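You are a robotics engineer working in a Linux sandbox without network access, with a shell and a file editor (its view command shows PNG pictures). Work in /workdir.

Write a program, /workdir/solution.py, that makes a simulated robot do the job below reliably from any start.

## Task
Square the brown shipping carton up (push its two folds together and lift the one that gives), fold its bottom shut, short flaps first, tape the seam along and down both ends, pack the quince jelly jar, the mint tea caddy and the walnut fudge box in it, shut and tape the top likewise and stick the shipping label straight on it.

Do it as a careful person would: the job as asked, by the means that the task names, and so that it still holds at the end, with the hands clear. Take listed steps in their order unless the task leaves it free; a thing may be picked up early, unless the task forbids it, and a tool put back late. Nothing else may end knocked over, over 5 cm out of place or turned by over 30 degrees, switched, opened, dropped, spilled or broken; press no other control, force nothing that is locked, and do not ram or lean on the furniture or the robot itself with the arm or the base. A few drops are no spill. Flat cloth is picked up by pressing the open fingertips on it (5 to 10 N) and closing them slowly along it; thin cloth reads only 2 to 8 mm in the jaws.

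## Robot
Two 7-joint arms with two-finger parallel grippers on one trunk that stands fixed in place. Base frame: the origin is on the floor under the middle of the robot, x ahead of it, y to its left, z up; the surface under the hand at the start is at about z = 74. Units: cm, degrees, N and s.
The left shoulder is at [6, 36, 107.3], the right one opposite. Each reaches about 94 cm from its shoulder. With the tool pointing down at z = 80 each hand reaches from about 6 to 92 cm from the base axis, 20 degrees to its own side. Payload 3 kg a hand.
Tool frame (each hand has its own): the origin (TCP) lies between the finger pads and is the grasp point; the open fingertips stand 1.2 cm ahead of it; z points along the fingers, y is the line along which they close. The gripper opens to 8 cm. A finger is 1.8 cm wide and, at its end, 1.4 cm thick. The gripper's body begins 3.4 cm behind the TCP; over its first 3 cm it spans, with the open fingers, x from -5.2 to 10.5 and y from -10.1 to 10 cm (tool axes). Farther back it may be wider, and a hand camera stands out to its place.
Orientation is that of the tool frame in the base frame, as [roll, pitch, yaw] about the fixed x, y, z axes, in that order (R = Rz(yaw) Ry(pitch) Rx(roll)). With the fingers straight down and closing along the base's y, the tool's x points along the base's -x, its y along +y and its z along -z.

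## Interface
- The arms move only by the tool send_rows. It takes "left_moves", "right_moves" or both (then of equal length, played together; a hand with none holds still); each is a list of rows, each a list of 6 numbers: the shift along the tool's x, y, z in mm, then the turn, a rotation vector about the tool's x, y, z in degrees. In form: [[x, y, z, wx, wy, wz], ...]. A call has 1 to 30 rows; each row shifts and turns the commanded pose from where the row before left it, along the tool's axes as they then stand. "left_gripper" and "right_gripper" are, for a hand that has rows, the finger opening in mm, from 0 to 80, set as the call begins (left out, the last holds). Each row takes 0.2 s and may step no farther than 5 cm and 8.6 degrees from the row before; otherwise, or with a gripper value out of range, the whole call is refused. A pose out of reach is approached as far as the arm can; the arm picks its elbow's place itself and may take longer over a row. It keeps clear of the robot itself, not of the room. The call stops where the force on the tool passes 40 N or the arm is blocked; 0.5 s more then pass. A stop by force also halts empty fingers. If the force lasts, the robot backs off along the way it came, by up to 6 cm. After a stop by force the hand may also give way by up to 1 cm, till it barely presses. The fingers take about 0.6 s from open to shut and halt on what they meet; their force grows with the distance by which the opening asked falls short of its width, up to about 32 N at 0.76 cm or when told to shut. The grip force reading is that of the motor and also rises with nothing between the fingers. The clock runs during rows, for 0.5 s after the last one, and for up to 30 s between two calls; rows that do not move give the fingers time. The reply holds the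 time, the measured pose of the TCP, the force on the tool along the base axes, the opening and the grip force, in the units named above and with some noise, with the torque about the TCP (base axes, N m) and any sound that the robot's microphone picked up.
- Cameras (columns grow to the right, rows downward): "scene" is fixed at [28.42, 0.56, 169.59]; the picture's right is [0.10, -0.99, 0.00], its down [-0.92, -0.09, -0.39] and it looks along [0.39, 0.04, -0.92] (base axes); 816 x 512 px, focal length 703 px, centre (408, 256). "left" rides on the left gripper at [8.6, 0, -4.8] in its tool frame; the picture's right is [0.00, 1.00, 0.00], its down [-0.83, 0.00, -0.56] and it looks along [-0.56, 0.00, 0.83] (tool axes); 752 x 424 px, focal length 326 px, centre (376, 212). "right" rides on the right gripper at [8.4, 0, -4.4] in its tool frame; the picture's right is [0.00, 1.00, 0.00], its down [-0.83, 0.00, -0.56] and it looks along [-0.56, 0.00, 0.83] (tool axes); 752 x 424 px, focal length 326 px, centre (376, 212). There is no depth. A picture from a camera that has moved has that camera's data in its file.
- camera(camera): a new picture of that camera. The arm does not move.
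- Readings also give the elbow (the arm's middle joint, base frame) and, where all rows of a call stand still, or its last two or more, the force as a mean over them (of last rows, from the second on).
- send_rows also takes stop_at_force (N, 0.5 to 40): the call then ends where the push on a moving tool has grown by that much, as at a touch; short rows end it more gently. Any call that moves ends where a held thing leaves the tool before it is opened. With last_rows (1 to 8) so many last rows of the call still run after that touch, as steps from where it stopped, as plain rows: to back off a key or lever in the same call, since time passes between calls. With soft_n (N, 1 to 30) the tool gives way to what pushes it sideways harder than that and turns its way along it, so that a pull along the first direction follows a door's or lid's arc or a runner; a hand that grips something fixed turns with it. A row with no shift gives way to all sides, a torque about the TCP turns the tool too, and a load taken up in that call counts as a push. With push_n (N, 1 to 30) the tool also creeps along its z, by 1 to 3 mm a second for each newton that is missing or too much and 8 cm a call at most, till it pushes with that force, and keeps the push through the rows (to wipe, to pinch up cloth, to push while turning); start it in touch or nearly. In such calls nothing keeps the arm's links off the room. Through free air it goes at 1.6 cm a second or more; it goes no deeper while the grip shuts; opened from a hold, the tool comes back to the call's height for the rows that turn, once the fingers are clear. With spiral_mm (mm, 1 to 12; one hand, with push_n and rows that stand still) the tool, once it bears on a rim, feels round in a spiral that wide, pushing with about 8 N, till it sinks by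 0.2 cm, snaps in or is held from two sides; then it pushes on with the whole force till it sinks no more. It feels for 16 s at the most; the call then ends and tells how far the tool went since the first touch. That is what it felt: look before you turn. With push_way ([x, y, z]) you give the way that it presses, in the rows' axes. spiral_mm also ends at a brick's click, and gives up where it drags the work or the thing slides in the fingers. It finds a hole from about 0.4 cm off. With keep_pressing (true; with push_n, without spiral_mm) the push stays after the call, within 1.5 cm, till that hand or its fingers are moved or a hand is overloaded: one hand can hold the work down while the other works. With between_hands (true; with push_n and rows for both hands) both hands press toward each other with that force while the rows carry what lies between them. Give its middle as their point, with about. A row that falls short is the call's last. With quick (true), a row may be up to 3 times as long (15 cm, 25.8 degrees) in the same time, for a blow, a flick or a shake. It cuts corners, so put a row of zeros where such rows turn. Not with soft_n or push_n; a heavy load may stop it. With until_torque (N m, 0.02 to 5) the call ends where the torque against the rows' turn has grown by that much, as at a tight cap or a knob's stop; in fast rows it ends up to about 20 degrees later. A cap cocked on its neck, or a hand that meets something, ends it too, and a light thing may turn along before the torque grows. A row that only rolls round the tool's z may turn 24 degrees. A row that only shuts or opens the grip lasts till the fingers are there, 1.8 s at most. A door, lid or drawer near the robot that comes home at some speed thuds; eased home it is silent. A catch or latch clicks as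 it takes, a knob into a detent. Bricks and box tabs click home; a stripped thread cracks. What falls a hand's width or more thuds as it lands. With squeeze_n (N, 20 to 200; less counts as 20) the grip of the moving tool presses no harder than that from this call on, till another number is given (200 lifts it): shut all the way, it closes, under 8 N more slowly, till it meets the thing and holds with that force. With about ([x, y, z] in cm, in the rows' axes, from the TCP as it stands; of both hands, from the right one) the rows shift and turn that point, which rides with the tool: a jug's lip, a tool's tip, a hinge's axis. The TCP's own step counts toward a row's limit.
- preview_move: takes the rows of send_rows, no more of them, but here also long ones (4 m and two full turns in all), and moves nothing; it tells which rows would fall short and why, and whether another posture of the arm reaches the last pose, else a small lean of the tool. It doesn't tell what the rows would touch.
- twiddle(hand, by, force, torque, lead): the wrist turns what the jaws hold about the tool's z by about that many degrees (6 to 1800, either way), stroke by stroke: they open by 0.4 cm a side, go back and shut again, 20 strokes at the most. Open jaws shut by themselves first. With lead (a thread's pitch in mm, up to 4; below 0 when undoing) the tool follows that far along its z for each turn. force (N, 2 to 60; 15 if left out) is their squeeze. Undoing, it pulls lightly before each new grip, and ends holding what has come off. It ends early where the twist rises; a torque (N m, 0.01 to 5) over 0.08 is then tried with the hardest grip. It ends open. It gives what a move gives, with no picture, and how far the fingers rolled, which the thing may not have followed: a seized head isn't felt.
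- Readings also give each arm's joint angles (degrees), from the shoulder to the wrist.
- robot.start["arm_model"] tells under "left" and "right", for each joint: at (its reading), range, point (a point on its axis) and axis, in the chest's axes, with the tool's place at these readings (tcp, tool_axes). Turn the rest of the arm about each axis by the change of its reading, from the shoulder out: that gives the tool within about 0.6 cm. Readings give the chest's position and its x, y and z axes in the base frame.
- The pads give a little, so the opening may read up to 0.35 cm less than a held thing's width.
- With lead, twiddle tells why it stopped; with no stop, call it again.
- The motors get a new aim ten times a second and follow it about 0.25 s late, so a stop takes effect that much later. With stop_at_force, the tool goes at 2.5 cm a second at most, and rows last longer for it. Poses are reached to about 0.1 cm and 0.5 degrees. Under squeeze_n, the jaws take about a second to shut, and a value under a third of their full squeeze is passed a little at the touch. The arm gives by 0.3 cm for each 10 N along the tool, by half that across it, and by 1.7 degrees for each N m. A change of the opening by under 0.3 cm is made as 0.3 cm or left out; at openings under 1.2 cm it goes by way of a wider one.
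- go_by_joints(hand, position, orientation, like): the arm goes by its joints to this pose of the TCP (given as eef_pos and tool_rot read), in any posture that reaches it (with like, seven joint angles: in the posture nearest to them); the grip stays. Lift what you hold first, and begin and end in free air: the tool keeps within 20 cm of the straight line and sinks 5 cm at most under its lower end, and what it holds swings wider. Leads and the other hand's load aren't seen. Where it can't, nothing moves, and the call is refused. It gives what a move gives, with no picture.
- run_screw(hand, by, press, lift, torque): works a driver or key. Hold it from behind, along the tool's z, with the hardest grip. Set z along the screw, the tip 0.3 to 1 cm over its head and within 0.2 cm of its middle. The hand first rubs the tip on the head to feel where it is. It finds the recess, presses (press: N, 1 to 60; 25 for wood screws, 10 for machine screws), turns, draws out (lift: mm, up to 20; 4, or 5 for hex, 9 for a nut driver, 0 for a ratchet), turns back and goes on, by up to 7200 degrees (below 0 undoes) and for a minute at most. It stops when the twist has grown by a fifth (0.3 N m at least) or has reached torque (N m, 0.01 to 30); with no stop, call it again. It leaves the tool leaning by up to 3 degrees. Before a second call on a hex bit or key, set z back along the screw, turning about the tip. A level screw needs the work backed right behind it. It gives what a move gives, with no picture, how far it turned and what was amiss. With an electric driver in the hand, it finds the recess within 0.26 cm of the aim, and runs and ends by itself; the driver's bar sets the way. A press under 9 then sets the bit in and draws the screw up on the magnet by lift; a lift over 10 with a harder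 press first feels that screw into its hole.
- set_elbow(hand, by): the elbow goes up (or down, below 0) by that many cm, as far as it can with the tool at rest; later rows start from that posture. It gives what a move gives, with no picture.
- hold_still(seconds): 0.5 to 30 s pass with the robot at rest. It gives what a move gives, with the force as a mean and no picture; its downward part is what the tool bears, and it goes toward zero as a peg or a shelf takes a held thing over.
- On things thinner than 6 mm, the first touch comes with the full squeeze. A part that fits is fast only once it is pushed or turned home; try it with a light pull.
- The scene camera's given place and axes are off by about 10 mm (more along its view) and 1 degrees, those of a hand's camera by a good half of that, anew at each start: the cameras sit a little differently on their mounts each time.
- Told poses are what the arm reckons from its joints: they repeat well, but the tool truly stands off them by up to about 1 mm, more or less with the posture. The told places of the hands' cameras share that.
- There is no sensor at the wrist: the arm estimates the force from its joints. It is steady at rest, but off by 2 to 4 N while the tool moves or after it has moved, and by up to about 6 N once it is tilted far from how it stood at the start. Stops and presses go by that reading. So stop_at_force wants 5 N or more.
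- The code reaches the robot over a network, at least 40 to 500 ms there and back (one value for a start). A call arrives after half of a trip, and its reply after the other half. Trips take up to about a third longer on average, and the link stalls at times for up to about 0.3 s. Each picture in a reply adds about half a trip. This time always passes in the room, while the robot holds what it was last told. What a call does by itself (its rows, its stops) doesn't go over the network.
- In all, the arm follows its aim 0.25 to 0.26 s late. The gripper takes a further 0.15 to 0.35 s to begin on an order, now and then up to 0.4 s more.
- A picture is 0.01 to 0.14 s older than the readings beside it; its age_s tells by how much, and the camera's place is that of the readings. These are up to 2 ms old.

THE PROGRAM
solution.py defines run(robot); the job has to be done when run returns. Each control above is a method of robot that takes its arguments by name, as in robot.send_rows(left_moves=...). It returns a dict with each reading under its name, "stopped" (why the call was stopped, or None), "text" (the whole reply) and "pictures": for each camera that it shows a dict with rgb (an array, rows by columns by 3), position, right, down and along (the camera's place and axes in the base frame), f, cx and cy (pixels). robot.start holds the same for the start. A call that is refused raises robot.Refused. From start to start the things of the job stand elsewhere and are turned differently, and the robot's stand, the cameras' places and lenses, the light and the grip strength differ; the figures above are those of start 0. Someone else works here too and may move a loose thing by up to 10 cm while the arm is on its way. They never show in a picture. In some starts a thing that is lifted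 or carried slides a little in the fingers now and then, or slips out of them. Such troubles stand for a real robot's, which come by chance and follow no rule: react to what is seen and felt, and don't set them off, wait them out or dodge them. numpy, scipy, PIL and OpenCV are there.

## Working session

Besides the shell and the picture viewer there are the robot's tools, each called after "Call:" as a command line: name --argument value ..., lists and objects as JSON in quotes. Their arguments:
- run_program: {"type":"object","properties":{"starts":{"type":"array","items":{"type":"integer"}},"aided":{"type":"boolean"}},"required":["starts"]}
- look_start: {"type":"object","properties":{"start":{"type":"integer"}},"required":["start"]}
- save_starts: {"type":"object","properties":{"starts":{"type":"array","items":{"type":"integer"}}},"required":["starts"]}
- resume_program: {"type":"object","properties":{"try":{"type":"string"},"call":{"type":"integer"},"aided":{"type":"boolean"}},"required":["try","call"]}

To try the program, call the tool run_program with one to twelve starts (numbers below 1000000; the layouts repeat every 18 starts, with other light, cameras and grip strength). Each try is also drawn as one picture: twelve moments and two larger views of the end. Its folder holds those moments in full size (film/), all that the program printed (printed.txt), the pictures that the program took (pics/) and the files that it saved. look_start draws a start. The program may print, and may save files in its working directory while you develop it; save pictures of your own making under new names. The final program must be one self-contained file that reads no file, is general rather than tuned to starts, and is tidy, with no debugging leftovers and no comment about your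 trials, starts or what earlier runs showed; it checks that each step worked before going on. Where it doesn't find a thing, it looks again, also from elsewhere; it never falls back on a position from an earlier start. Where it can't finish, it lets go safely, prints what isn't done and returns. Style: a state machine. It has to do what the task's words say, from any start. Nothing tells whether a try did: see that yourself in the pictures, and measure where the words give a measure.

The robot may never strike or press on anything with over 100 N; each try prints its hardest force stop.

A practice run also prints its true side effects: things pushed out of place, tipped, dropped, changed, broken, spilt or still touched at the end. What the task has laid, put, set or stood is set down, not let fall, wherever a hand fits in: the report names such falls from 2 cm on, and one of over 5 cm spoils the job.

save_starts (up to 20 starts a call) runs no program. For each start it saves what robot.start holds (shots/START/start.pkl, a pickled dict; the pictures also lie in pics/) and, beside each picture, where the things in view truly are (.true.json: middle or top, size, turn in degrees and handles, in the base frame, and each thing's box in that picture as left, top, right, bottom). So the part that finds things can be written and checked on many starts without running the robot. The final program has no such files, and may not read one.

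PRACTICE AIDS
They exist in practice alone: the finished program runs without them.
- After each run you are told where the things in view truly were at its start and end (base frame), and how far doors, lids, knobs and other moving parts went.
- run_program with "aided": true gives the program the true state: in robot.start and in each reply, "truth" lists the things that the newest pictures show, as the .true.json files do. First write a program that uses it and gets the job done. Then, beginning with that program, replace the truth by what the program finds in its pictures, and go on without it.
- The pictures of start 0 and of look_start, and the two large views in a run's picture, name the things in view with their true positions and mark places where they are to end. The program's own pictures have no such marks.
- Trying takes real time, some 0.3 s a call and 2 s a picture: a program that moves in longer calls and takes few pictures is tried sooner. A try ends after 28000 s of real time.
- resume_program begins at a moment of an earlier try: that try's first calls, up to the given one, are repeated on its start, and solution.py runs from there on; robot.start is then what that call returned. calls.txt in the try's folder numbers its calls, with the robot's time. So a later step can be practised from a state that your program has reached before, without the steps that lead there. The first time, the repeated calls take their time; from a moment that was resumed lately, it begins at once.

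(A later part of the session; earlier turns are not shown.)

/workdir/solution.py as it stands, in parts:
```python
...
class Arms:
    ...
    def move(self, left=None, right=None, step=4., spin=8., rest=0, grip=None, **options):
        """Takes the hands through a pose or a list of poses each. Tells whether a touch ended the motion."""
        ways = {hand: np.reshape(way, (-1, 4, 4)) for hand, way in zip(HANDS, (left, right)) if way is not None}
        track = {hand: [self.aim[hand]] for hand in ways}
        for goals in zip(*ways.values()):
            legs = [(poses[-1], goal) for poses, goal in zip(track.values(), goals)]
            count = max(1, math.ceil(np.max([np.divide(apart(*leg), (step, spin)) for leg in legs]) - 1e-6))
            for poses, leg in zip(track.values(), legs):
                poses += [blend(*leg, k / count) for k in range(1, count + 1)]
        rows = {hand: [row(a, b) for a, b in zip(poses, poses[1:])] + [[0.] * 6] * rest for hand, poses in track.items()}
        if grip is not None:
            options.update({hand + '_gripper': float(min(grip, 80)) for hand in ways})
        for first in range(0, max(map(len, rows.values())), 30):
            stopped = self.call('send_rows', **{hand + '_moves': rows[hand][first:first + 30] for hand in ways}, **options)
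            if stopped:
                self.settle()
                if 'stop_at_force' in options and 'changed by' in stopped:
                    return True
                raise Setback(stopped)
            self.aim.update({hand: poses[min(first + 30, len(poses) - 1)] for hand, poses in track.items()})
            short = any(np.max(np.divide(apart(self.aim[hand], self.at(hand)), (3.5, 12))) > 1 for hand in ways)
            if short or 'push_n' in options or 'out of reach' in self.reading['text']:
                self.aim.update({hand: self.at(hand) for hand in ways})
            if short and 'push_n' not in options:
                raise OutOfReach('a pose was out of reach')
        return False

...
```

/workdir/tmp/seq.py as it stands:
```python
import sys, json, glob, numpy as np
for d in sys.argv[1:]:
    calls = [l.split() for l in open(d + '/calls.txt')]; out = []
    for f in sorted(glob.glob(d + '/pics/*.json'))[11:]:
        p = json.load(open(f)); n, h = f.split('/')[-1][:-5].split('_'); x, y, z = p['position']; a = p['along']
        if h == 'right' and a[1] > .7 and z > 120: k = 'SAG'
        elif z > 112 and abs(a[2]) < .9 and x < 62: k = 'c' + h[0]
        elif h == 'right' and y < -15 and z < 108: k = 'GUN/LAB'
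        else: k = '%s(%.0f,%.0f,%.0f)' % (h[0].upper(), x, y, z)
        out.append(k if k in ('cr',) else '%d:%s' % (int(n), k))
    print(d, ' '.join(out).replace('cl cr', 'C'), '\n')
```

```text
truly, at the start (base frame, cm): brown shipping carton middle [69.2, 1.5, 74.2], turned -90.0 degrees; quince jelly jar middle [77.0, 20.5, 78.7], turned 76.0 degrees; brown shipping carton inside top [64.7, 1.5, 81.8], turned -90.0 degrees; mint tea caddy middle [67.8, 22.7, 78.9], turned 77.0 degrees; walnut fudge box middle [58.6, 24.9, 77.2], turned 76.0 degrees; shipping label middle [78.7, -33.5, 82.7], turned -87.0 degrees; brown shipping carton back bottom flap middle [60.3, -13.5, 75.1], turned to 0.0 degrees (shut 90.0, open 0.0); brown shipping carton back wall middle [69.2, -13.5, 75.1], turned to 178.0 degrees (shut 90.0, open 0.0); brown shipping carton back top flap middle [78.1, -13.5, 75.1], turned to 0.0 degrees (shut 90.0, open 0.0); label feeder middle [81.3, -33.4, 78.9], turned -87.0 degrees; gift board middle [67.8, 22.7, 74.6], turned 76.0 degrees; brown shipping carton front bottom flap middle [60.3, 1.5, 74.2], turned to 0.0 degrees (shut 90.0, open 0.0); mailing board middle [72.0, -41.1, 74.6], turned -87.0 degrees; red tape gun middle [70.8, -46.3, 78.1], turned 3.0 degrees; brown shipping carton left bottom flap middle [60.7, 5.0, 74.8], turned to 0.0 degrees (shut 90.0, open 0.0); brown shipping carton left wall middle [69.2, 5.0, 74.8], turned to 2.0 degrees (shut 90.0, open 0.0)
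truly, at the end (base frame, cm): brown shipping carton middle [63.5, -13.2, 79.2], turned 174.0 degrees; shipping label middle [62.5, -9.4, 84.5], turned -96.0 degrees; brown shipping carton front top flap middle [63.9, -9.4, 84.3], turned to 90.3 degrees (shut 90.0, open 0.0); brown shipping carton right top flap middle [56.8, -4.7, 83.9], turned to 89.9 degrees (shut 90.0, open 0.0); red tape gun middle [70.1, -45.6, 78.1], turned -2.0 degrees; gift board middle [67.8, 22.7, 74.6], turned 77.0 degrees; mailing board middle [72.2, -41.0, 74.6], turned -87.0 degrees; brown shipping carton left top flap middle [71.5, -6.4, 83.9], turned to 90.0 degrees (shut 90.0, open 0.0); brown shipping carton back top flap middle [64.4, -1.7, 84.3], turned to 90.3 degrees (shut 90.0, open 0.0); brown shipping carton right wall middle [53.0, -4.3, 79.2], turned to 88.5 degrees (shut 90.0, open 0.0)
truly, parts that move: brown shipping carton back bottom flap turns from 90 (shut) to 0 (open) degrees: 0 at the start, -1.4 to 90.4 on the way, 90 at the end; brown shipping carton back wall turns from 90 (shut) to 0 (open) degrees: 178 at the start, 45 to 178 on the way, 91.5 at the end; brown shipping carton back top flap turns from 90 (shut) to 0 (open) degrees: 0 at the start, -120.2 to 90.3 on the way, 90.3 at the end; brown shipping carton front bottom flap turns from 90 (shut) to 0 (open) degrees: 0 at the start, -1.9 to 90.4 on the way, 90 at the end; brown shipping carton left bottom flap turns from 90 (shut) to 0 (open) degrees: 0 at the start, -0.7 to 151.7 on the way, 89.7 at the end; brown shipping carton left wall turns from 90 (shut) to 0 (open) degrees: 2 at the start, 2 to 135 on the way, 88.5 at the end; brown shipping carton right bottom flap turns from 90 (shut) to 0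 (open) degrees: -0 at the start, -0 to 152.3 on the way, 89.7 at the end; brown shipping carton right wall turns from 90 (shut) to 0 (open) degrees: 2 at the start, 2 to 135 on the way, 88.5 at the end
The carton is packed, taped and labelled.

start 140: the program ran to its end; ended at 1262 s after 419 calls; force stops 0; side effects: none; picture: runs/129_start140/film.png
truly, at the start (base frame, cm): brown shipping carton middle [69.2, -3.5, 74.2], turned -90.0 degrees; quince jelly jar middle [59.7, 19.7, 78.7], turned -90.0 degrees; brown shipping carton inside top [64.7, -3.5, 81.8], turned -90.0 degrees; mint tea caddy middle [69.2, 19.7, 78.9], turned -90.0 degrees; walnut fudge box middle [78.7, 19.8, 77.2], turned -90.0 degrees; shipping label middle [77.9, -37.9, 82.7], turned -94.0 degrees; brown shipping carton back bottom flap middle [60.3, -18.5, 75.1], turned to 0.0 degrees (shut 90.0, open 0.0); brown shipping carton back wall middle [69.2, -18.5, 75.1], turned to 178.0 degrees (shut 90.0, open 0.0); brown shipping carton front bottom flap middle [60.3, -3.5, 74.2], turned to 0.0 degrees (shut 90.0, open 0.0); gift board middle [69.2, 19.7, 74.6], turned -90.0 degrees; brown shipping carton left bottom flap middle [60.7, 0.0, 74.8], turned to 0.0 degrees (shut 90.0, open 0.0); brown shipping carton back top flap middle [78.1, -18.5, 75.1], turned to 0.0 degrees (shut 90.0, open 0.0); brown shipping carton left wall middle [69.2, 0.0, 74.8], turned to 2.0 degrees (shut 90.0, open 0.0); brown shipping carton front top flap middle [78.1, -3.5, 74.2], turned to 0.0 degrees (shut 90.0, open 0.0); label feeder middle [80.5, -38.1, 78.9], turned -94.0 degrees; brown shipping carton left top flap middle [77.7, 0.0, 74.8], turned to 0.0 degrees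 (shut 90.0, open 0.0)
truly, at the end (base frame, cm): brown shipping carton middle [63.2, -18.4, 79.2], turned 174.0 degrees; shipping label middle [62.0, -14.1, 84.5], turned -95.0 degrees; brown shipping carton front top flap middle [63.6, -14.6, 84.3], turned to 90.3 degrees (shut 90.0, open 0.0); brown shipping carton right top flap middle [56.5, -9.9, 83.9], turned to 90.0 degrees (shut 90.0, open 0.0); brown shipping carton back top flap middle [64.0, -6.9, 84.3], turned to 90.3 degrees (shut 90.0, open 0.0); brown shipping carton left top flap middle [71.1, -11.6, 83.8], turned to 91.5 degrees (shut 90.0, open 0.0); brown shipping carton right wall middle [52.7, -9.6, 79.2], turned to 88.6 degrees (shut 90.0, open 0.0); red tape gun middle [67.7, -49.9, 78.1], turned -5.0 degrees; mailing board middle [70.7, -44.6, 74.6], turned -94.0 degrees; gift board middle [69.1, 19.7, 74.6], turned -90.0 degrees; label feeder middle [80.7, -38.1, 78.9], turned -94.0 degrees
truly, parts that move: brown shipping carton back bottom flap turns from 90 (shut) to 0 (open) degrees: 0 at the start, -1.4 to 90.3 on the way, 90 at the end; brown shipping carton back wall turns from 90 (shut) to 0 (open) degrees: 178 at the start, 45 to 178 on the way, 91.4 at the end; brown shipping carton front bottom flap turns from 90 (shut) to 0 (open) degrees: 0 at the start, -2 to 90.3 on the way, 90 at the end; brown shipping carton left bottom flap turns from 90 (shut) to 0 (open) degrees: 0 at the start, 0 to 146.6 on the way, 89.7 at the end; brown shipping carton back top flap turns from 90 (shut) to 0 (open) degrees: 0 at the start, -121.3 to 90.3 on the way, 90.3 at the end; brown shipping carton left wall turns from 90 (shut) to 0 (open) degrees: 2 at the start, 2 to 135 on the way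, 88.6 at the end; brown shipping carton front top flap turns from 90 (shut) to 0 (open) degrees: 0 at the start, -119.5 to 90.3 on the way, 90.3 at the end; brown shipping carton left top flap turns from 90 (shut) to 0 (open) degrees: 0 at the start, -1.5 to 151.1 on the way, 91.5 at the end
The carton is packed, taped and labelled.

start 141: the program ran to its end; ended at 1085 s after 404 calls; force stops 0; side effects: none; picture: runs/129_start141/film.png
truly, at the start (base frame, cm): brown shipping carton middle [74.2, 1.5, 74.2], turned -90.0 degrees; quince jelly jar middle [61.5, 26.1, 78.7], turned -104.0 degrees; brown shipping carton inside top [69.7, 1.5, 81.8], turned -90.0 degrees; mint tea caddy middle [70.7, 23.8, 78.9], turned -104.0 degrees; walnut fudge box middle [79.9, 21.5, 77.2], turned -104.0 degrees; shipping label middle [83.8, -33.9, 82.7], turned -95.0 degrees; brown shipping carton right bottom flap middle [65.7, -17.0, 74.4], turned to -0.0 degrees (shut 90.0, open 0.0); brown shipping carton back bottom flap middle [65.3, -13.5, 75.1], turned to 0.0 degrees (shut 90.0, open 0.0); gift board middle [70.7, 23.8, 74.6], turned -104.0 degrees; brown shipping carton back wall middle [74.2, -13.5, 75.1], turned to 178.0 degrees (shut 90.0, open 0.0); brown shipping carton left bottom flap middle [65.7, 5.0, 74.8], turned to 0.0 degrees (shut 90.0, open 0.0); brown shipping carton front bottom flap middle [65.3, 1.5, 74.2], turned to 0.0 degrees (shut 90.0, open 0.0); mailing board middle [76.2, -40.4, 74.6], turned -95.0 degrees; red tape gun middle [74.2, -45.4, 78.1], turned -5.0 degrees; brown shipping carton back top flap middle [83.1, -13.5, 75.1], turned to 0.0 degrees (shut 90.0, open 0.0); brown shipping carton left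 wall middle [74.2, 5.0, 74.8], turned to 2.0 degrees (shut 90.0, open 0.0)
truly, at the end (base frame, cm): brown shipping carton middle [67.1, -12.8, 79.2], turned 160.0 degrees; shipping label middle [67.0, -8.4, 84.5], turned -110.0 degrees; brown shipping carton front top flap middle [68.4, -9.3, 84.3], turned to 90.3 degrees (shut 90.0, open 0.0); red tape gun middle [72.8, -45.7, 78.1], turned -5.0 degrees; gift board middle [70.7, 23.8, 74.6], turned -104.0 degrees; brown shipping carton right top flap middle [62.7, -2.9, 83.9], turned to 90.0 degrees (shut 90.0, open 0.0)
truly, parts that move: brown shipping carton right bottom flap turns from 90 (shut) to 0 (open) degrees: -0 at the start, -0 to 153 on the way, 89.7 at the end; brown shipping carton back bottom flap turns from 90 (shut) to 0 (open) degrees: 0 at the start, -1.5 to 90.3 on the way, 90 at the end; brown shipping carton back wall turns from 90 (shut) to 0 (open) degrees: 178 at the start, 45 to 178 on the way, 91.5 at the end; brown shipping carton left bottom flap turns from 90 (shut) to 0 (open) degrees: 0 at the start, -1.4 to 148.3 on the way, 89.7 at the end; brown shipping carton front bottom flap turns from 90 (shut) to 0 (open) degrees: 0 at the start, -1.9 to 90.3 on the way, 90 at the end; brown shipping carton back top flap turns from 90 (shut) to 0 (open) degrees: 0 at the start, -120.8 to 90.3 on the way, 90.3 at the end; brown shipping carton left wall turns from 90 (shut) to 0 (open) degrees: 2 at the start, 2 to 135 on the way, 88.5 at the end; brown shipping carton right wall turns from 90 (shut) to 0 (open) degrees: 2 at the start, 2 to 135 on the way, 88.5 at the end
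The carton is packed, taped and labelled.

start 142: the program ran to its end; ended at 1109 s after 383 calls; force stops 0; side effects: none; picture: runs/129_start142/film.png
truly, at the start (base frame, cm): brown shipping carton middle [74.2, 6.5, 74.2], turned -90.0 degrees; quince jelly jar middle [64.3, 33.1, 78.7], turned -107.0 degrees; brown shipping carton inside top [69.7, 6.5, 81.8], turned -90.0 degrees; mint tea caddy middle [73.4, 30.2, 78.9], turned -107.0 degrees; walnut fudge box middle [82.4, 27.3, 77.2], turned -107.0 degrees; shipping label middle [84.0, -28.6, 82.7], turned -91.0 degrees; brown shipping carton back bottom flap middle [65.3, -8.5, 75.1], turned to 0.0 degrees (shut 90.0, open 0.0); brown shipping carton right bottom flap middle [65.7, -12.0, 74.4], turned to -0.0 degrees (shut 90.0, open 0.0); brown shipping carton back wall middle [74.2, -8.5, 75.1], turned to 178.0 degrees (shut 90.0, open 0.0); gift board middle [73.4, 30.2, 74.6], turned -107.0 degrees; brown shipping carton left bottom flap middle [65.7, 10.0, 74.8], turned to 0.0 degrees (shut 90.0, open 0.0); brown shipping carton front bottom flap middle [65.3, 6.5, 74.2], turned to 0.0 degrees (shut 90.0, open 0.0); brown shipping carton left wall middle [74.2, 10.0, 74.8], turned to 2.0 degrees (shut 90.0, open 0.0); brown shipping carton back top flap middle [83.1, -8.5, 75.1], turned to 0.0 degrees (shut 90.0, open 0.0); mailing board middle [76.9, -35.7, 74.6], turned -91.0 degrees; label feeder middle [86.6, -28.7, 78.9], turned -91.0 degrees
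truly, at the end (base frame, cm): brown shipping carton middle [66.4, -7.8, 79.2], turned 160.0 degrees; shipping label middle [66.7, -3.8, 84.5], turned -110.0 degrees; red tape gun middle [74.5, -41.1, 78.1], turned -1.0 degrees; gift board middle [73.4, 30.2, 74.6], turned -107.0 degrees; brown shipping carton front top flap middle [67.7, -4.2, 84.3], turned to 90.3 degrees (shut 90.0, open 0.0); brown shipping carton right top flap middle [62.0, 2.1, 83.9], turned to 90.0 degrees (shut 90.0, open 0.0)
truly, parts that move: brown shipping carton back bottom flap turns from 90 (shut) to 0 (open) degrees: 0 at the start, -1.5 to 90.4 on the way, 90 at the end; brown shipping carton right bottom flap turns from 90 (shut) to 0 (open) degrees: -0 at the start, -0 to 153.4 on the way, 89.7 at the end; brown shipping carton back wall turns from 90 (shut) to 0 (open) degrees: 178 at the start, 45 to 178 on the way, 91.4 at the end; brown shipping carton left bottom flap turns from 90 (shut) to 0 (open) degrees: 0 at the start, -1.3 to 150.3 on the way, 89.7 at the end; brown shipping carton front bottom flap turns from 90 (shut) to 0 (open) degrees: 0 at the start, -1.9 to 90.3 on the way, 90 at the end; brown shipping carton left wall turns from 90 (shut) to 0 (open) degrees: 2 at the start, 2 to 135 on the way, 88.6 at the end; brown shipping carton back top flap turns from 90 (shut) to 0 (open) degrees: 0 at the start, -121.9 to 90.3 on the way, 90.3 at the end; brown shipping carton right wall turns from 90 (shut) to 0 (open) degrees: 2 at the start, 2 to 135 on the way, 88.6 at the end
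The carton is packed, taped and labelled.

start 143: the program ran to its end; ended at 989 s after 365 calls; force stops 0; side effects: none; picture: runs/129_start143/film.png
truly, at the start (base frame, cm): brown shipping carton middle [74.2, 16.5, 74.2], turned -90.0 degrees; quince jelly jar middle [80.4, 35.1, 78.7], turned 79.0 degrees; brown shipping carton inside top [69.7, 16.5, 81.8], turned -90.0 degrees; mint tea caddy middle [71.1, 37.0, 78.9], turned 79.0 degrees; walnut fudge box middle [61.8, 38.8, 77.2], turned 79.0 degrees; shipping label middle [81.3, -18.5, 82.7], turned -92.0 degrees; brown shipping carton right bottom flap middle [65.7, -2.0, 74.4], turned to -0.0 degrees (shut 90.0, open 0.0); gift board middle [71.1, 37.0, 74.6], turned 79.0 degrees; brown shipping carton back bottom flap middle [65.3, 1.5, 75.1], turned to 0.0 degrees (shut 90.0, open 0.0); red tape gun middle [72.3, -30.5, 78.1], turned -2.0 degrees; label feeder middle [83.9, -18.6, 78.9], turned -92.0 degrees; mailing board middle [74.0, -25.4, 74.6], turned -92.0 degrees; brown shipping carton back wall middle [74.2, 1.5, 75.1], turned to 178.0 degrees (shut 90.0, open 0.0); brown shipping carton left bottom flap middle [65.7, 20.0, 74.8], turned to 0.0 degrees (shut 90.0, open 0.0); brown shipping carton front bottom flap middle [65.3, 16.5, 74.2], turned to 0.0 degrees (shut 90.0, open 0.0); brown shipping carton back top flap middle [83.1, 1.5, 75.1], turned to 0.0 degrees (shut 90.0, open 0.0)
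truly, at the end (base frame, cm): brown shipping carton middle [73.1, 16.0, 86.6], turned 161.0 degrees; quince jelly jar middle [80.4, 35.1, 78.7], turned 79.0 degrees; brown shipping carton inside top [70.7, 8.7, 91.1], turned 161.0 degrees; mint tea caddy middle [71.1, 37.0, 78.9], turned 79.0 degrees; walnut fudge box middle [61.8, 38.8, 77.2], turned 79.0 degrees; shipping label middle [81.4, -18.4, 82.7], turned -92.0 degrees; brown shipping carton right bottom flap middle [63.3, 11.0, 91.2], turned to 92.0 degrees (shut 90.0, open 0.0); brown shipping carton right wall middle [59.7, 12.3, 86.6], turned to 87.4 degrees (shut 90.0, open 0.0); brown shipping carton front bottom flap middle [71.9, 12.3, 91.7], turned to 90.3 degrees (shut 90.0, open 0.0); brown shipping carton back bottom flap middle [68.8, 5.2, 91.7], turned to 90.3 degrees (shut 90.0, open 0.0); red tape gun middle [71.8, -30.4, 78.1], turned -3.0 degrees; brown shipping carton right top flap middle [59.8, 12.3, 78.2], turned to 0.1 degrees (shut 90.0, open 0.0); gift board middle [71.1, 37.0, 74.6], turned 79.0 degrees; brown shipping carton left bottom flap middle [77.4, 6.6, 91.3], turned to 90.0 degrees (shut 90.0, open 0.0); brown shipping carton back wall middle [67.6, 1.6, 86.6], turned to 92.6 degrees (shut 90.0, open 0.0); brown shipping carton front top flap middle [73.1, 15.9, 77.8], turned to 0.8 degrees (shut 90.0, open 0.0)
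truly, parts that move: brown shipping carton right bottom flap turns from 90 (shut) to 0 (open) degrees: -0 at the start, -0 to 152.2 on the way, 92 at the end; brown shipping carton back bottom flap turns from 90 (shut) to 0 (open) degrees: 0 at the start, -1.5 to 90.3 on the way, 90.3 at the end; brown shipping carton back wall turns from 90 (shut) to 0 (open) degrees: 178 at the start, 45 to 178 on the way, 92.6 at the end; brown shipping carton left bottom flap turns from 90 (shut) to 0 (open) degrees: 0 at the start, -1.3 to 148.5 on the way, 90 at the end; brown shipping carton front bottom flap turns from 90 (shut) to 0 (open) degrees: 0 at the start, -1.9 to 90.3 on the way, 90.3 at the end; brown shipping carton back top flap turns from 90 (shut) to 0 (open) degrees: 0 at the start, 0 to 1.6 on the way, 0.6 at the end; brown shipping carton left wall turns from 90 (shut) to 0 (open) degrees: 2 at the start, 2 to 135 on the way, 87.4 at the end; brown shipping carton left top flap turns from 90 (shut) to 0 (open) degrees: 0 at the start, 0 to 0 on the way, 0 at the end
Not done: taping the bottom, packing the gifts, shutting the top, taping the top, sticking the label on. Last trouble: a pose was out of reach.

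start 144: the program ran to its end; ended at 1245 s after 388 calls; force stops 0; side effects: none; picture: runs/129_start144/film.png
truly, at the start (base frame, cm): brown shipping carton middle [64.2, 11.5, 74.2], turned -90.0 degrees; quince jelly jar middle [81.8, 33.3, 78.7], turned 83.0 degrees; brown shipping carton inside top [59.7, 11.5, 81.8], turned -90.0 degrees; mint tea caddy middle [72.4, 34.5, 78.9], turned 83.0 degrees; walnut fudge box middle [62.9, 35.7, 77.2], turned 83.0 degrees; shipping label middle [70.7, -21.8, 82.7], turned -86.0 degrees; label feeder middle [73.3, -21.6, 78.9], turned -86.0 degrees; brown shipping carton back wall middle [64.2, -3.5, 75.1], turned to 178.0 degrees (shut 90.0, open 0.0); brown shipping carton back top flap middle [73.1, -3.5, 75.1], turned to 0.0 degrees (shut 90.0, open 0.0); brown shipping carton back bottom flap middle [55.3, -3.5, 75.1], turned to 0.0 degrees (shut 90.0, open 0.0); red tape gun middle [63.2, -34.8, 78.1], turned 4.0 degrees; mailing board middle [64.3, -29.5, 74.6], turned -86.0 degrees; carton leaflet middle [96.2, 4.0, 87.3], turned -90.0 degrees; brown shipping carton front top flap middle [73.1, 11.5, 74.2], turned to 0.0 degrees (shut 90.0, open 0.0); gift board middle [72.4, 34.5, 74.6], turned 83.0 degrees; brown shipping carton left wall middle [64.2, 15.0, 74.8], turned to 2.0 degrees (shut 90.0, open 0.0)
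truly, at the end (base frame, cm): brown shipping carton middle [59.9, -3.4, 79.2], turned 180.0 degrees; shipping label middle [58.5, 0.5, 84.5], turned -90.0 degrees; red tape gun middle [62.1, -35.5, 78.1], turned 5.0 degrees; brown shipping carton back top flap middle [59.6, 8.1, 84.3], turned to 90.3 degrees (shut 90.0, open 0.0); mailing board middle [64.4, -29.5, 74.6], turned -86.0 degrees; brown shipping carton back wall middle [59.6, 12.0, 79.2], turned to 91.4 degrees (shut 90.0, open 0.0); brown shipping carton right top flap middle [52.4, 4.4, 83.9], turned to 90.0 degrees (shut 90.0, open 0.0); label feeder middle [73.4, -21.6, 78.9], turned -86.0 degrees; gift board middle [72.4, 34.5, 74.6], turned 83.0 degrees; brown shipping carton left top flap middle [67.1, 4.1, 83.9], turned to 90.0 degrees (shut 90.0, open 0.0); brown shipping carton front top flap middle [59.9, 0.4, 84.3], turned to 90.3 degrees (shut 90.0, open 0.0)
truly, parts that move: brown shipping carton back wall turns from 90 (shut) to 0 (open) degrees: 178 at the start, 45 to 178 on the way, 91.4 at the end; brown shipping carton back top flap turns from 90 (shut) to 0 (open) degrees: 0 at the start, -119.8 to 90.3 on the way, 90.3 at the end; brown shipping carton back bottom flap turns from 90 (shut) to 0 (open) degrees: 0 at the start, -1.4 to 90.4 on the way, 90 at the end; brown shipping carton front top flap turns from 90 (shut) to 0 (open) degrees: 0 at the start, -119.4 to 90.3 on the way, 90.3 at the end; brown shipping carton left wall turns from 90 (shut) to 0 (open) degrees: 2 at the start, 2 to 135 on the way, 88.6 at the end; brown shipping carton left bottom flap turns from 90 (shut) to 0 (open) degrees: 0 at the start, -1.5 to 158.6 on the way, 93.2 at the end; brown shipping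 carton front bottom flap turns from 90 (shut) to 0 (open) degrees: 0 at the start, -2 to 90.5 on the way, 90 at the end; brown shipping carton right bottom flap turns from 90 (shut) to 0 (open) degrees: -0 at the start, -0 to 151.3 on the way, 89.8 at the end
The carton is packed, taped and labelled.

start 146: the program ran to its end; ended at 1099 s after 381 calls; force stops 0; side effects: none; picture: runs/129_start146/film.png
truly, at the start (base frame, cm): brown shipping carton middle [69.2, 1.5, 74.2], turned -90.0 degrees; quince jelly jar middle [80.8, 21.1, 78.7], turned 69.0 degrees; brown shipping carton inside top [64.7, 1.5, 81.8], turned -90.0 degrees; mint tea caddy middle [71.9, 24.6, 78.9], turned 69.0 degrees; walnut fudge box middle [63.1, 28.0, 77.2], turned 69.0 degrees; shipping label middle [79.1, -34.9, 82.7], turned -98.0 degrees; gift board middle [71.9, 24.6, 74.6], turned 69.0 degrees; brown shipping carton back bottom flap middle [60.3, -13.5, 75.1], turned to 0.0 degrees (shut 90.0, open 0.0); brown shipping carton back wall middle [69.2, -13.5, 75.1], turned to 178.0 degrees (shut 90.0, open 0.0); brown shipping carton back top flap middle [78.1, -13.5, 75.1], turned to 0.0 degrees (shut 90.0, open 0.0); brown shipping carton left bottom flap middle [60.7, 5.0, 74.8], turned to 0.0 degrees (shut 90.0, open 0.0); brown shipping carton left wall middle [69.2, 5.0, 74.8], turned to 2.0 degrees (shut 90.0, open 0.0); label feeder middle [81.7, -35.3, 78.9], turned -98.0 degrees; brown shipping carton front bottom flap middle [60.3, 1.5, 74.2], turned to 0.0 degrees (shut 90.0, open 0.0); mailing board middle [71.2, -41.1, 74.6], turned -98.0 degrees; brown shipping carton left top flap middle [77.7, 5.0, 74.8], turned to 0.0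 degrees (shut 90.0, open 0.0)
truly, at the end (base frame, cm): brown shipping carton middle [63.2, -13.2, 79.2], turned 173.0 degrees; shipping label middle [62.0, -9.2, 84.5], turned -97.0 degrees; brown shipping carton front top flap middle [63.7, -9.4, 84.3], turned to 90.3 degrees (shut 90.0, open 0.0); red tape gun middle [67.6, -46.0, 78.1], turned -8.0 degrees; brown shipping carton right top flap middle [56.6, -4.6, 83.9], turned to 90.0 degrees (shut 90.0, open 0.0); mailing board middle [71.4, -41.0, 74.6], turned -98.0 degrees; gift board middle [71.9, 24.6, 74.6], turned 69.0 degrees; brown shipping carton left top flap middle [71.2, -6.4, 83.9], turned to 90.0 degrees (shut 90.0, open 0.0)
truly, parts that move: brown shipping carton back bottom flap turns from 90 (shut) to 0 (open) degrees: 0 at the start, -1.5 to 90.3 on the way, 90 at the end; brown shipping carton back wall turns from 90 (shut) to 0 (open) degrees: 178 at the start, 45 to 178 on the way, 91.4 at the end; brown shipping carton back top flap turns from 90 (shut) to 0 (open) degrees: 0 at the start, -120.6 to 90.3 on the way, 90.3 at the end; brown shipping carton left bottom flap turns from 90 (shut) to 0 (open) degrees: 0 at the start, -1 to 151.7 on the way, 89.7 at the end; brown shipping carton left wall turns from 90 (shut) to 0 (open) degrees: 2 at the start, 2 to 135 on the way, 88.6 at the end; brown shipping carton front bottom flap turns from 90 (shut) to 0 (open) degrees: 0 at the start, -2 to 90.4 on the way, 90 at the end; brown shipping carton left top flap turns from 90 (shut) to 0 (open) degrees: 0 at the start, -1.2 to 148.4 on the way, 90 at the end; brown shipping carton right bottom flap turns from 90 (shut) to 0 (open) degrees: -0 at the start, -0 to 149.3 on the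 way, 89.7 at the end
The carton is packed, taped and labelled.

start 148: the program ran to its end; ended at 1174 s after 398 calls; force stops 0; side effects: none; picture: runs/129_start148/film.png
truly, at the start (base frame, cm): brown shipping carton middle [64.2, 11.5, 74.2], turned -90.0 degrees; quince jelly jar middle [54.5, 29.8, 78.7], turned -80.0 degrees; brown shipping carton inside top [59.7, 11.5, 81.8], turned -90.0 degrees; mint tea caddy middle [63.9, 31.3, 78.9], turned -80.0 degrees; walnut fudge box middle [73.2, 32.9, 77.2], turned -80.0 degrees; shipping label middle [73.3, -22.8, 82.7], turned -86.0 degrees; label feeder middle [75.9, -22.6, 78.9], turned -86.0 degrees; gift board middle [63.9, 31.3, 74.6], turned -80.0 degrees; brown shipping carton back wall middle [64.2, -3.5, 75.1], turned to 178.0 degrees (shut 90.0, open 0.0); brown shipping carton back top flap middle [73.1, -3.5, 75.1], turned to 0.0 degrees (shut 90.0, open 0.0); brown shipping carton back bottom flap middle [55.3, -3.5, 75.1], turned to 0.0 degrees (shut 90.0, open 0.0); red tape gun middle [65.8, -35.7, 78.1], turned 4.0 degrees; mailing board middle [66.9, -30.5, 74.6], turned -86.0 degrees; brown shipping carton left bottom flap middle [55.7, 15.0, 74.8], turned to 0.0 degrees (shut 90.0, open 0.0); brown shipping carton left wall middle [64.2, 15.0, 74.8], turned to 2.0 degrees (shut 90.0, open 0.0); carton leaflet middle [96.2, 4.0, 87.3], turned -90.0 degrees
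truly, at the end (base frame, cm): brown shipping carton middle [60.0, -3.1, 79.2], turned 180.0 degrees; shipping label middle [58.4, 0.9, 84.5], turned -90.0 degrees; red tape gun middle [64.5, -36.1, 78.1], turned 4.0 degrees; brown shipping carton back top flap middle [59.8, 8.5, 84.3], turned to 90.3 degrees (shut 90.0, open 0.0); gift board middle [63.9, 31.3, 74.6], turned -80.0 degrees; brown shipping carton back wall middle [59.8, 12.3, 79.2], turned to 91.4 degrees (shut 90.0, open 0.0); brown shipping carton right top flap middle [52.5, 4.7, 83.9], turned to 90.0 degrees (shut 90.0, open 0.0); mailing board middle [66.9, -30.4, 74.6], turned -86.0 degrees; label feeder middle [76.0, -22.6, 78.9], turned -86.0 degrees; brown shipping carton left top flap middle [67.3, 4.5, 83.9], turned to 90.2 degrees (shut 90.0, open 0.0); brown shipping carton front top flap middle [60.0, 0.7, 84.3], turned to 90.3 degrees (shut 90.0, open 0.0); brown shipping carton right wall middle [48.7, 4.7, 79.2], turned to 88.6 degrees (shut 90.0, open 0.0)
truly, parts that move: brown shipping carton back wall turns from 90 (shut) to 0 (open) degrees: 178 at the start, 45 to 178 on the way, 91.4 at the end; brown shipping carton back top flap turns from 90 (shut) to 0 (open) degrees: 0 at the start, -122.8 to 90.3 on the way, 90.3 at the end; brown shipping carton back bottom flap turns from 90 (shut) to 0 (open) degrees: 0 at the start, -1.5 to 90.3 on the way, 90 at the end; brown shipping carton left bottom flap turns from 90 (shut) to 0 (open) degrees: 0 at the start, -1.5 to 153.8 on the way, 90.2 at the end; brown shipping carton left wall turns from 90 (shut) to 0 (open) degrees: 2 at the start, 2 to 135 on the way, 88.6 at the end; brown shipping carton front bottom flap turns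 from 90 (shut) to 0 (open) degrees: 0 at the start, -2.3 to 90.4 on the way, 90 at the end; brown shipping carton right bottom flap turns from 90 (shut) to 0 (open) degrees: -0 at the start, -0 to 149.5 on the way, 89.7 at the end; brown shipping carton right wall turns from 90 (shut) to 0 (open) degrees: 2 at the start, 2 to 135 on the way, 88.6 at the end
The carton is packed, taped and labelled.

start 151: the program ran to its end; ended at 1110 s after 392 calls; force stops 0; side effects: none; picture: runs/129_start151/film.png
truly, at the start (base frame, cm): brown shipping carton middle [64.2, -3.5, 74.2], turned -90.0 degrees; quince jelly jar middle [55.7, 24.4, 78.7], turned -115.0 degrees; brown shipping carton inside top [59.7, -3.5, 81.8], turned -90.0 degrees; mint tea caddy middle [64.3, 20.4, 78.9], turned -115.0 degrees; walnut fudge box middle [72.9, 16.4, 77.2], turned -115.0 degrees; shipping label middle [70.2, -37.4, 82.7], turned -84.0 degrees; label feeder middle [72.8, -37.1, 78.9], turned -84.0 degrees; brown shipping carton back bottom flap middle [55.3, -18.5, 75.1], turned to 0.0 degrees (shut 90.0, open 0.0); gift board middle [64.3, 20.4, 74.6], turned -115.0 degrees; brown shipping carton back wall middle [64.2, -18.5, 75.1], turned to 178.0 degrees (shut 90.0, open 0.0); red tape gun middle [63.0, -50.5, 78.1], turned 6.0 degrees; mailing board middle [63.9, -45.2, 74.6], turned -84.0 degrees; brown shipping carton back top flap middle [73.1, -18.5, 75.1], turned to 0.0 degrees (shut 90.0, open 0.0); brown shipping carton left bottom flap middle [55.7, 0.0, 74.8], turned to 0.0 degrees (shut 90.0, open 0.0); brown shipping carton left wall middle [64.2, 0.0, 74.8], turned to 2.0 degrees (shut 90.0, open 0.0); brown shipping carton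 left top flap middle [72.7, 0.0, 74.8], turned to 0.0 degrees (shut 90.0, open 0.0)
truly, at the end (base frame, cm): brown shipping carton middle [59.9, -18.4, 79.2], turned -180.0 degrees; shipping label middle [58.4, -14.6, 84.5], turned -90.0 degrees; brown shipping carton front top flap middle [59.9, -14.6, 84.3], turned to 90.3 degrees (shut 90.0, open 0.0); brown shipping carton right top flap middle [52.3, -10.6, 83.9], turned to 90.0 degrees (shut 90.0, open 0.0); brown shipping carton left top flap middle [67.0, -10.8, 83.9], turned to 90.7 degrees (shut 90.0, open 0.0); brown shipping carton back top flap middle [59.5, -6.8, 84.3], turned to 90.3 degrees (shut 90.0, open 0.0); label feeder middle [73.0, -37.1, 78.9], turned -85.0 degrees; red tape gun middle [62.3, -50.4, 78.1], turned 6.0 degrees; brown shipping carton right wall middle [48.5, -10.7, 79.2], turned to 88.5 degrees (shut 90.0, open 0.0); mailing board middle [64.1, -45.2, 74.6], turned -85.0 degrees; gift board middle [64.3, 20.4, 74.6], turned -115.0 degrees
truly, parts that move: brown shipping carton back bottom flap turns from 90 (shut) to 0 (open) degrees: 0 at the start, -1.4 to 90.4 on the way, 90 at the end; brown shipping carton back wall turns from 90 (shut) to 0 (open) degrees: 178 at the start, 45 to 178 on the way, 91.5 at the end; brown shipping carton back top flap turns from 90 (shut) to 0 (open) degrees: 0 at the start, -120.1 to 90.3 on the way, 90.3 at the end; brown shipping carton left bottom flap turns from 90 (shut) to 0 (open) degrees: 0 at the start, -1.5 to 148.9 on the way, 89.7 at the end; brown shipping carton left wall turns from 90 (shut) to 0 (open) degrees: 2 at the start, 2 to 135 on the way, 88.5 at the end; brown shipping carton left top flap turns from 90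 (shut) to 0 (open) degrees: 0 at the start, 0 to 150 on the way, 90.7 at the end; brown shipping carton right wall turns from 90 (shut) to 0 (open) degrees: 2 at the start, 2 to 135 on the way, 88.5 at the end; brown shipping carton right bottom flap turns from 90 (shut) to 0 (open) degrees: -0 at the start, -0 to 156.7 on the way, 89.8 at the end
The carton is packed, taped and labelled.
```

```bash
cd /workdir && export OMP_NUM_THREADS=1 && python3 tmp/seq.py runs/129_start143 runs/125_start125 && sed -n 108,175p runs/129_start143/calls.txt | awk '{printf "%s:%s:%s  ", $1,$2,$4}' | sed 's/send_rows/r/g'; echo; echo; sed -n 108,160p runs/125_start125/calls.txt | awk '{printf "%s:%s:%s  ", $1,$2,$4}' | sed 's/send_rows/r/g'; echo; sed -n 943,957p solution.py; sed -n 1140,1161p solution.py; sed -n 1313,1331p solution.py; sed -n 1389,1432p solution.py
```

```text
runs/129_start143 18:C 30:C 63:C 78:C 90:C 105:C 117:C 121:GUN/LAB 130:SAG 138:SAG 142:cl 213:C 217:C 229:C 233:GUN/LAB 235:GUN/LAB 243:SAG 250:SAG 254:cl 313:C 316:C 320:GUN/LAB 322:GUN/LAB 330:SAG 337:SAG 341:cl 364:C 367:C 371:GUN/LAB 378:SAG 386:SAG 390:cl 412:C 

runs/125_start125 18:C 31:C 62:C 77:C 92:C 104:C 116:C 120:GUN/LAB 129:SAG 132:cl 178:C 191:C 204:C 215:C 228:C 231:L(82,42,98) cr 246:L(72,20,106) 249:L(63,39,97) cr 264:L(65,12,105) 266:L(64,48,95) cr 281:L(70,16,103) 291:C 294:C 304:C 315:C 326:C 342:C 346:GUN/LAB 354:SAG 357:cl 399:C 403:GUN/LAB 412:cl 420:C 432:C 436:L(50,35,103) 440:R(78,-19,111) 

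108:322.5:r  109:322.7:camera  110:323.9:r  111:327.8:r  112:330.6:r  113:330.8:camera  114:333.7:r  115:337.5:r  116:339.3:r  117:341.2:r  118:348.0:r  119:351.0:r  120:354.1:r  121:356.7:r  122:358.8:r  123:360.4:r  124:363.7:r  125:365.0:r  126:366.6:r  127:368.3:r  128:369.7:r  129:375.4:r  130:378.8:r  131:382.1:r  132:383.7:r  133:385.5:r  134:387.2:r  135:388.8:r  136:391.3:r  137:392.9:r  138:394.6:r  139:396.4:r  140:397.9:r  141:400.5:r  142:402.1:r  143:403.9:r  144:405.6:r  145:407.2:r  146:413.1:r  147:416.5:r  148:420.2:r  149:422.0:r  150:423.8:r  151:425.7:r  152:427.3:r  153:429.8:r  154:431.6:r  155:433.4:r  156:435.4:r  157:436.9:r  158:439.5:r  159:441.3:r  160:443.0:r  161:445.0:r  162:446.5:r  163:452.7:r  164:454.4:hold_still  165:457.5:r  166:461.1:r  167:462.6:r  168:464.6:r  169:471.4:r  170:478.1:r  171:482.9:r  172:485.5:r  173:487.9:r  174:490.0:r  175:492.2:r  

108:325.5:r  109:332.3:r  110:335.2:r  111:338.4:r  112:341.1:r  113:343.5:r  114:349.0:r  115:351.4:r  116:352.7:r  117:359.4:r  118:361.8:r  119:364.2:r  120:371.0:r  121:372.4:r  122:379.3:r  123:381.7:r  124:384.7:r  125:386.9:r  126:388.8:r  127:390.8:r  128:393.8:r  129:396.7:r  130:399.9:r  131:401.6:r  132:403.4:r  133:406.3:r  134:412.8:r  135:419.7:r  136:420.9:r  137:427.8:r  138:432.6:r  139:435.8:r  140:438.3:r  141:440.5:r  142:442.9:r  143:445.9:r  144:446.2:camera  145:446.8:camera  146:454.0:r  147:456.3:r  148:459.1:r  149:463.8:r  150:466.2:r  151:468.5:r  152:470.1:r  153:475.6:r  154:478.6:r  155:479.0:camera  156:479.5:camera  157:483.3:r  158:487.1:r  159:489.8:r  160:492.2:r  
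def seam_hold_pose(C, x, z, lean):
    """A fingertip on either side of the seam."""
    return C @ placed(turn(Y, -lean) @ DOWN, [.9, 0, TIP], [x, 0, z])


def gun_pose(C, sag, x, z, lean):
    """The gun's roller in the plane of the seam, its handle leaning toward the robot."""
    return C @ placed(turn(Y, -lean) @ axes(Y, Z), ROLLER - ROLLER[0] * sin(sag) * Z, [x, 0, z])


def prod_pose(depth):
    """The left fingertips facing the side of the carried gun, this far ahead of the right hand's TCP."""
    return placed(axes(-cos(20) * Y - sin(20) * Z, Z), TIP * Z, apply(GUN_CARRY, [-PROD, 1, depth]))


    def lay_out(self):
        """Slides the flat carton to where the hands have room at its folds."""
        carton = self.see_carton()
        if carton.skew > 45:
            return 'stand_up'
        F = level([*carton.place, TABLE], carton.yaw)
        slide, room = best_slide(F, self.things, self.edge)
        if room - fold_room(F, self.things).min() < max(.15, room / 6) * (1 + self.visit / 2):
            return 'square'
        arms, hand = self.arms, 'left' if carton.place[1] > 0 else 'right'
        press = F @ pose([0, -1, 3.6], DOWN)
        arms.park(other_hand(hand))
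        arms.move(**{hand: shifted(press, 12 * Z)})
        arms.move(**{hand: press}, step=2)
        if not arms.nudge(hand, -2.4 * Z, step=.4, stop_at_force=6):
            raise Setback('the fingers did not meet the flat carton')
        arms.nudge(hand, -.6 * Z)
        arms.nudge(hand, slide + .4 * unit(slide), step=.7)
        arms.nudge(hand, 16 * Z, step=3)
        self.carton.place += slide[:2]
        return 'lay_out'

    def fold_long_flaps(self):
        if self.visit:
            self.see_carton()
        yaw = 180 if 'caddy' in self.packed else 0
        if min(self.carton.flaps[0, 1::2]) > 34:
            self.done.add('shutting the ' + self.end)
            self.carton = self.carton.facing(self.heading)
            return 'take_gun' if self.stands_at(0, 1.5) else 'slide_back'
        if not self.stands_at(yaw) and max(abs(self.carton.flaps[0, 1::2])) < 15:
            self.swing(yaw)
            return 'fold_long_flaps'
        carton = self.carton.facing(self.heading)
        if carton.flaps[0, 2] < 80:
            self.trap_near_flap(carton.T)
        else:
            self.bend(lambda side, angle: long_flap_pose(carton.T, side, angle), both(lambda side: -20), both(lambda side: 99), 8)
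        self.carton.flaps[0, 1::2] = 57
        return 'fold_long_flaps'

    def take_gun(self):
        arms, self.ends_taped = self.arms, False
        arms.park('left')
        grip = self.see_thing('gun', 'right', lambda T: shifted(T @ GUN_GRIP, 16 * Z)) @ GUN_GRIP
        arms.move(right=shifted(grip, 7 * Z), step=2, grip=50)
        if arms.move(right=grip, step=.5, stop_at_force=12):
            raise Setback('the fingers came down on the gun')
        if not 1.8 < arms.grip('right', 0, squeeze_n=200) < 2.7:
            raise Setback('the fingers missed the handle')
        if self.gun_place is None:
            self.gun_place = grip @ pose(X)
        self.held = 'gun'
        arms.carry(right=[shifted(grip, z * Z) for z in (.3, 1, 14)])
        return 'align_gun'

    def see_sag(self, turns):
        """Looks at the held gun, turned to the light by one angle after another until its handle is made out."""
        for angle in turns:
            self.arms.carry(right=GUN_CARRY @ pose(0 * Z, turn(X, angle)), rest=2)
            sag = find_sag(self.snap('right'), self.arms.at('right'))
            if sag is not None:
                break
        self.arms.carry(right=GUN_CARRY)
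        return sag

    def align_gun(self):
        """Measures how the gun sits in the fingers. If its nose has sagged, the other hand pushes it back."""
        arms, depth = self.arms, GUN_GRIP[2, 3] - BOARD
        for pushes in range(4):
            sag = self.see_sag((0, -20, 20) if pushes else (0,))
            if pushes == 3 or sag is not None and sag < 2.5:
                break
            if pushes and sag is not None:
                depth -= PROD * sin(min(sag, 6))
            arms.move(left=prod_pose(12), spin=7, grip=10)
            arms.move(left=prod_pose(depth), step=.3, rest=2, stop_at_force=18)
            arms.move(left=prod_pose(12), step=2)
        if pushes:
            arms.park('left')
        if sag is None or abs(sag) > 5:
            raise Setback('the gun does not sit straight in the fingers')
        self.sag = sag
        return 'tape'
```

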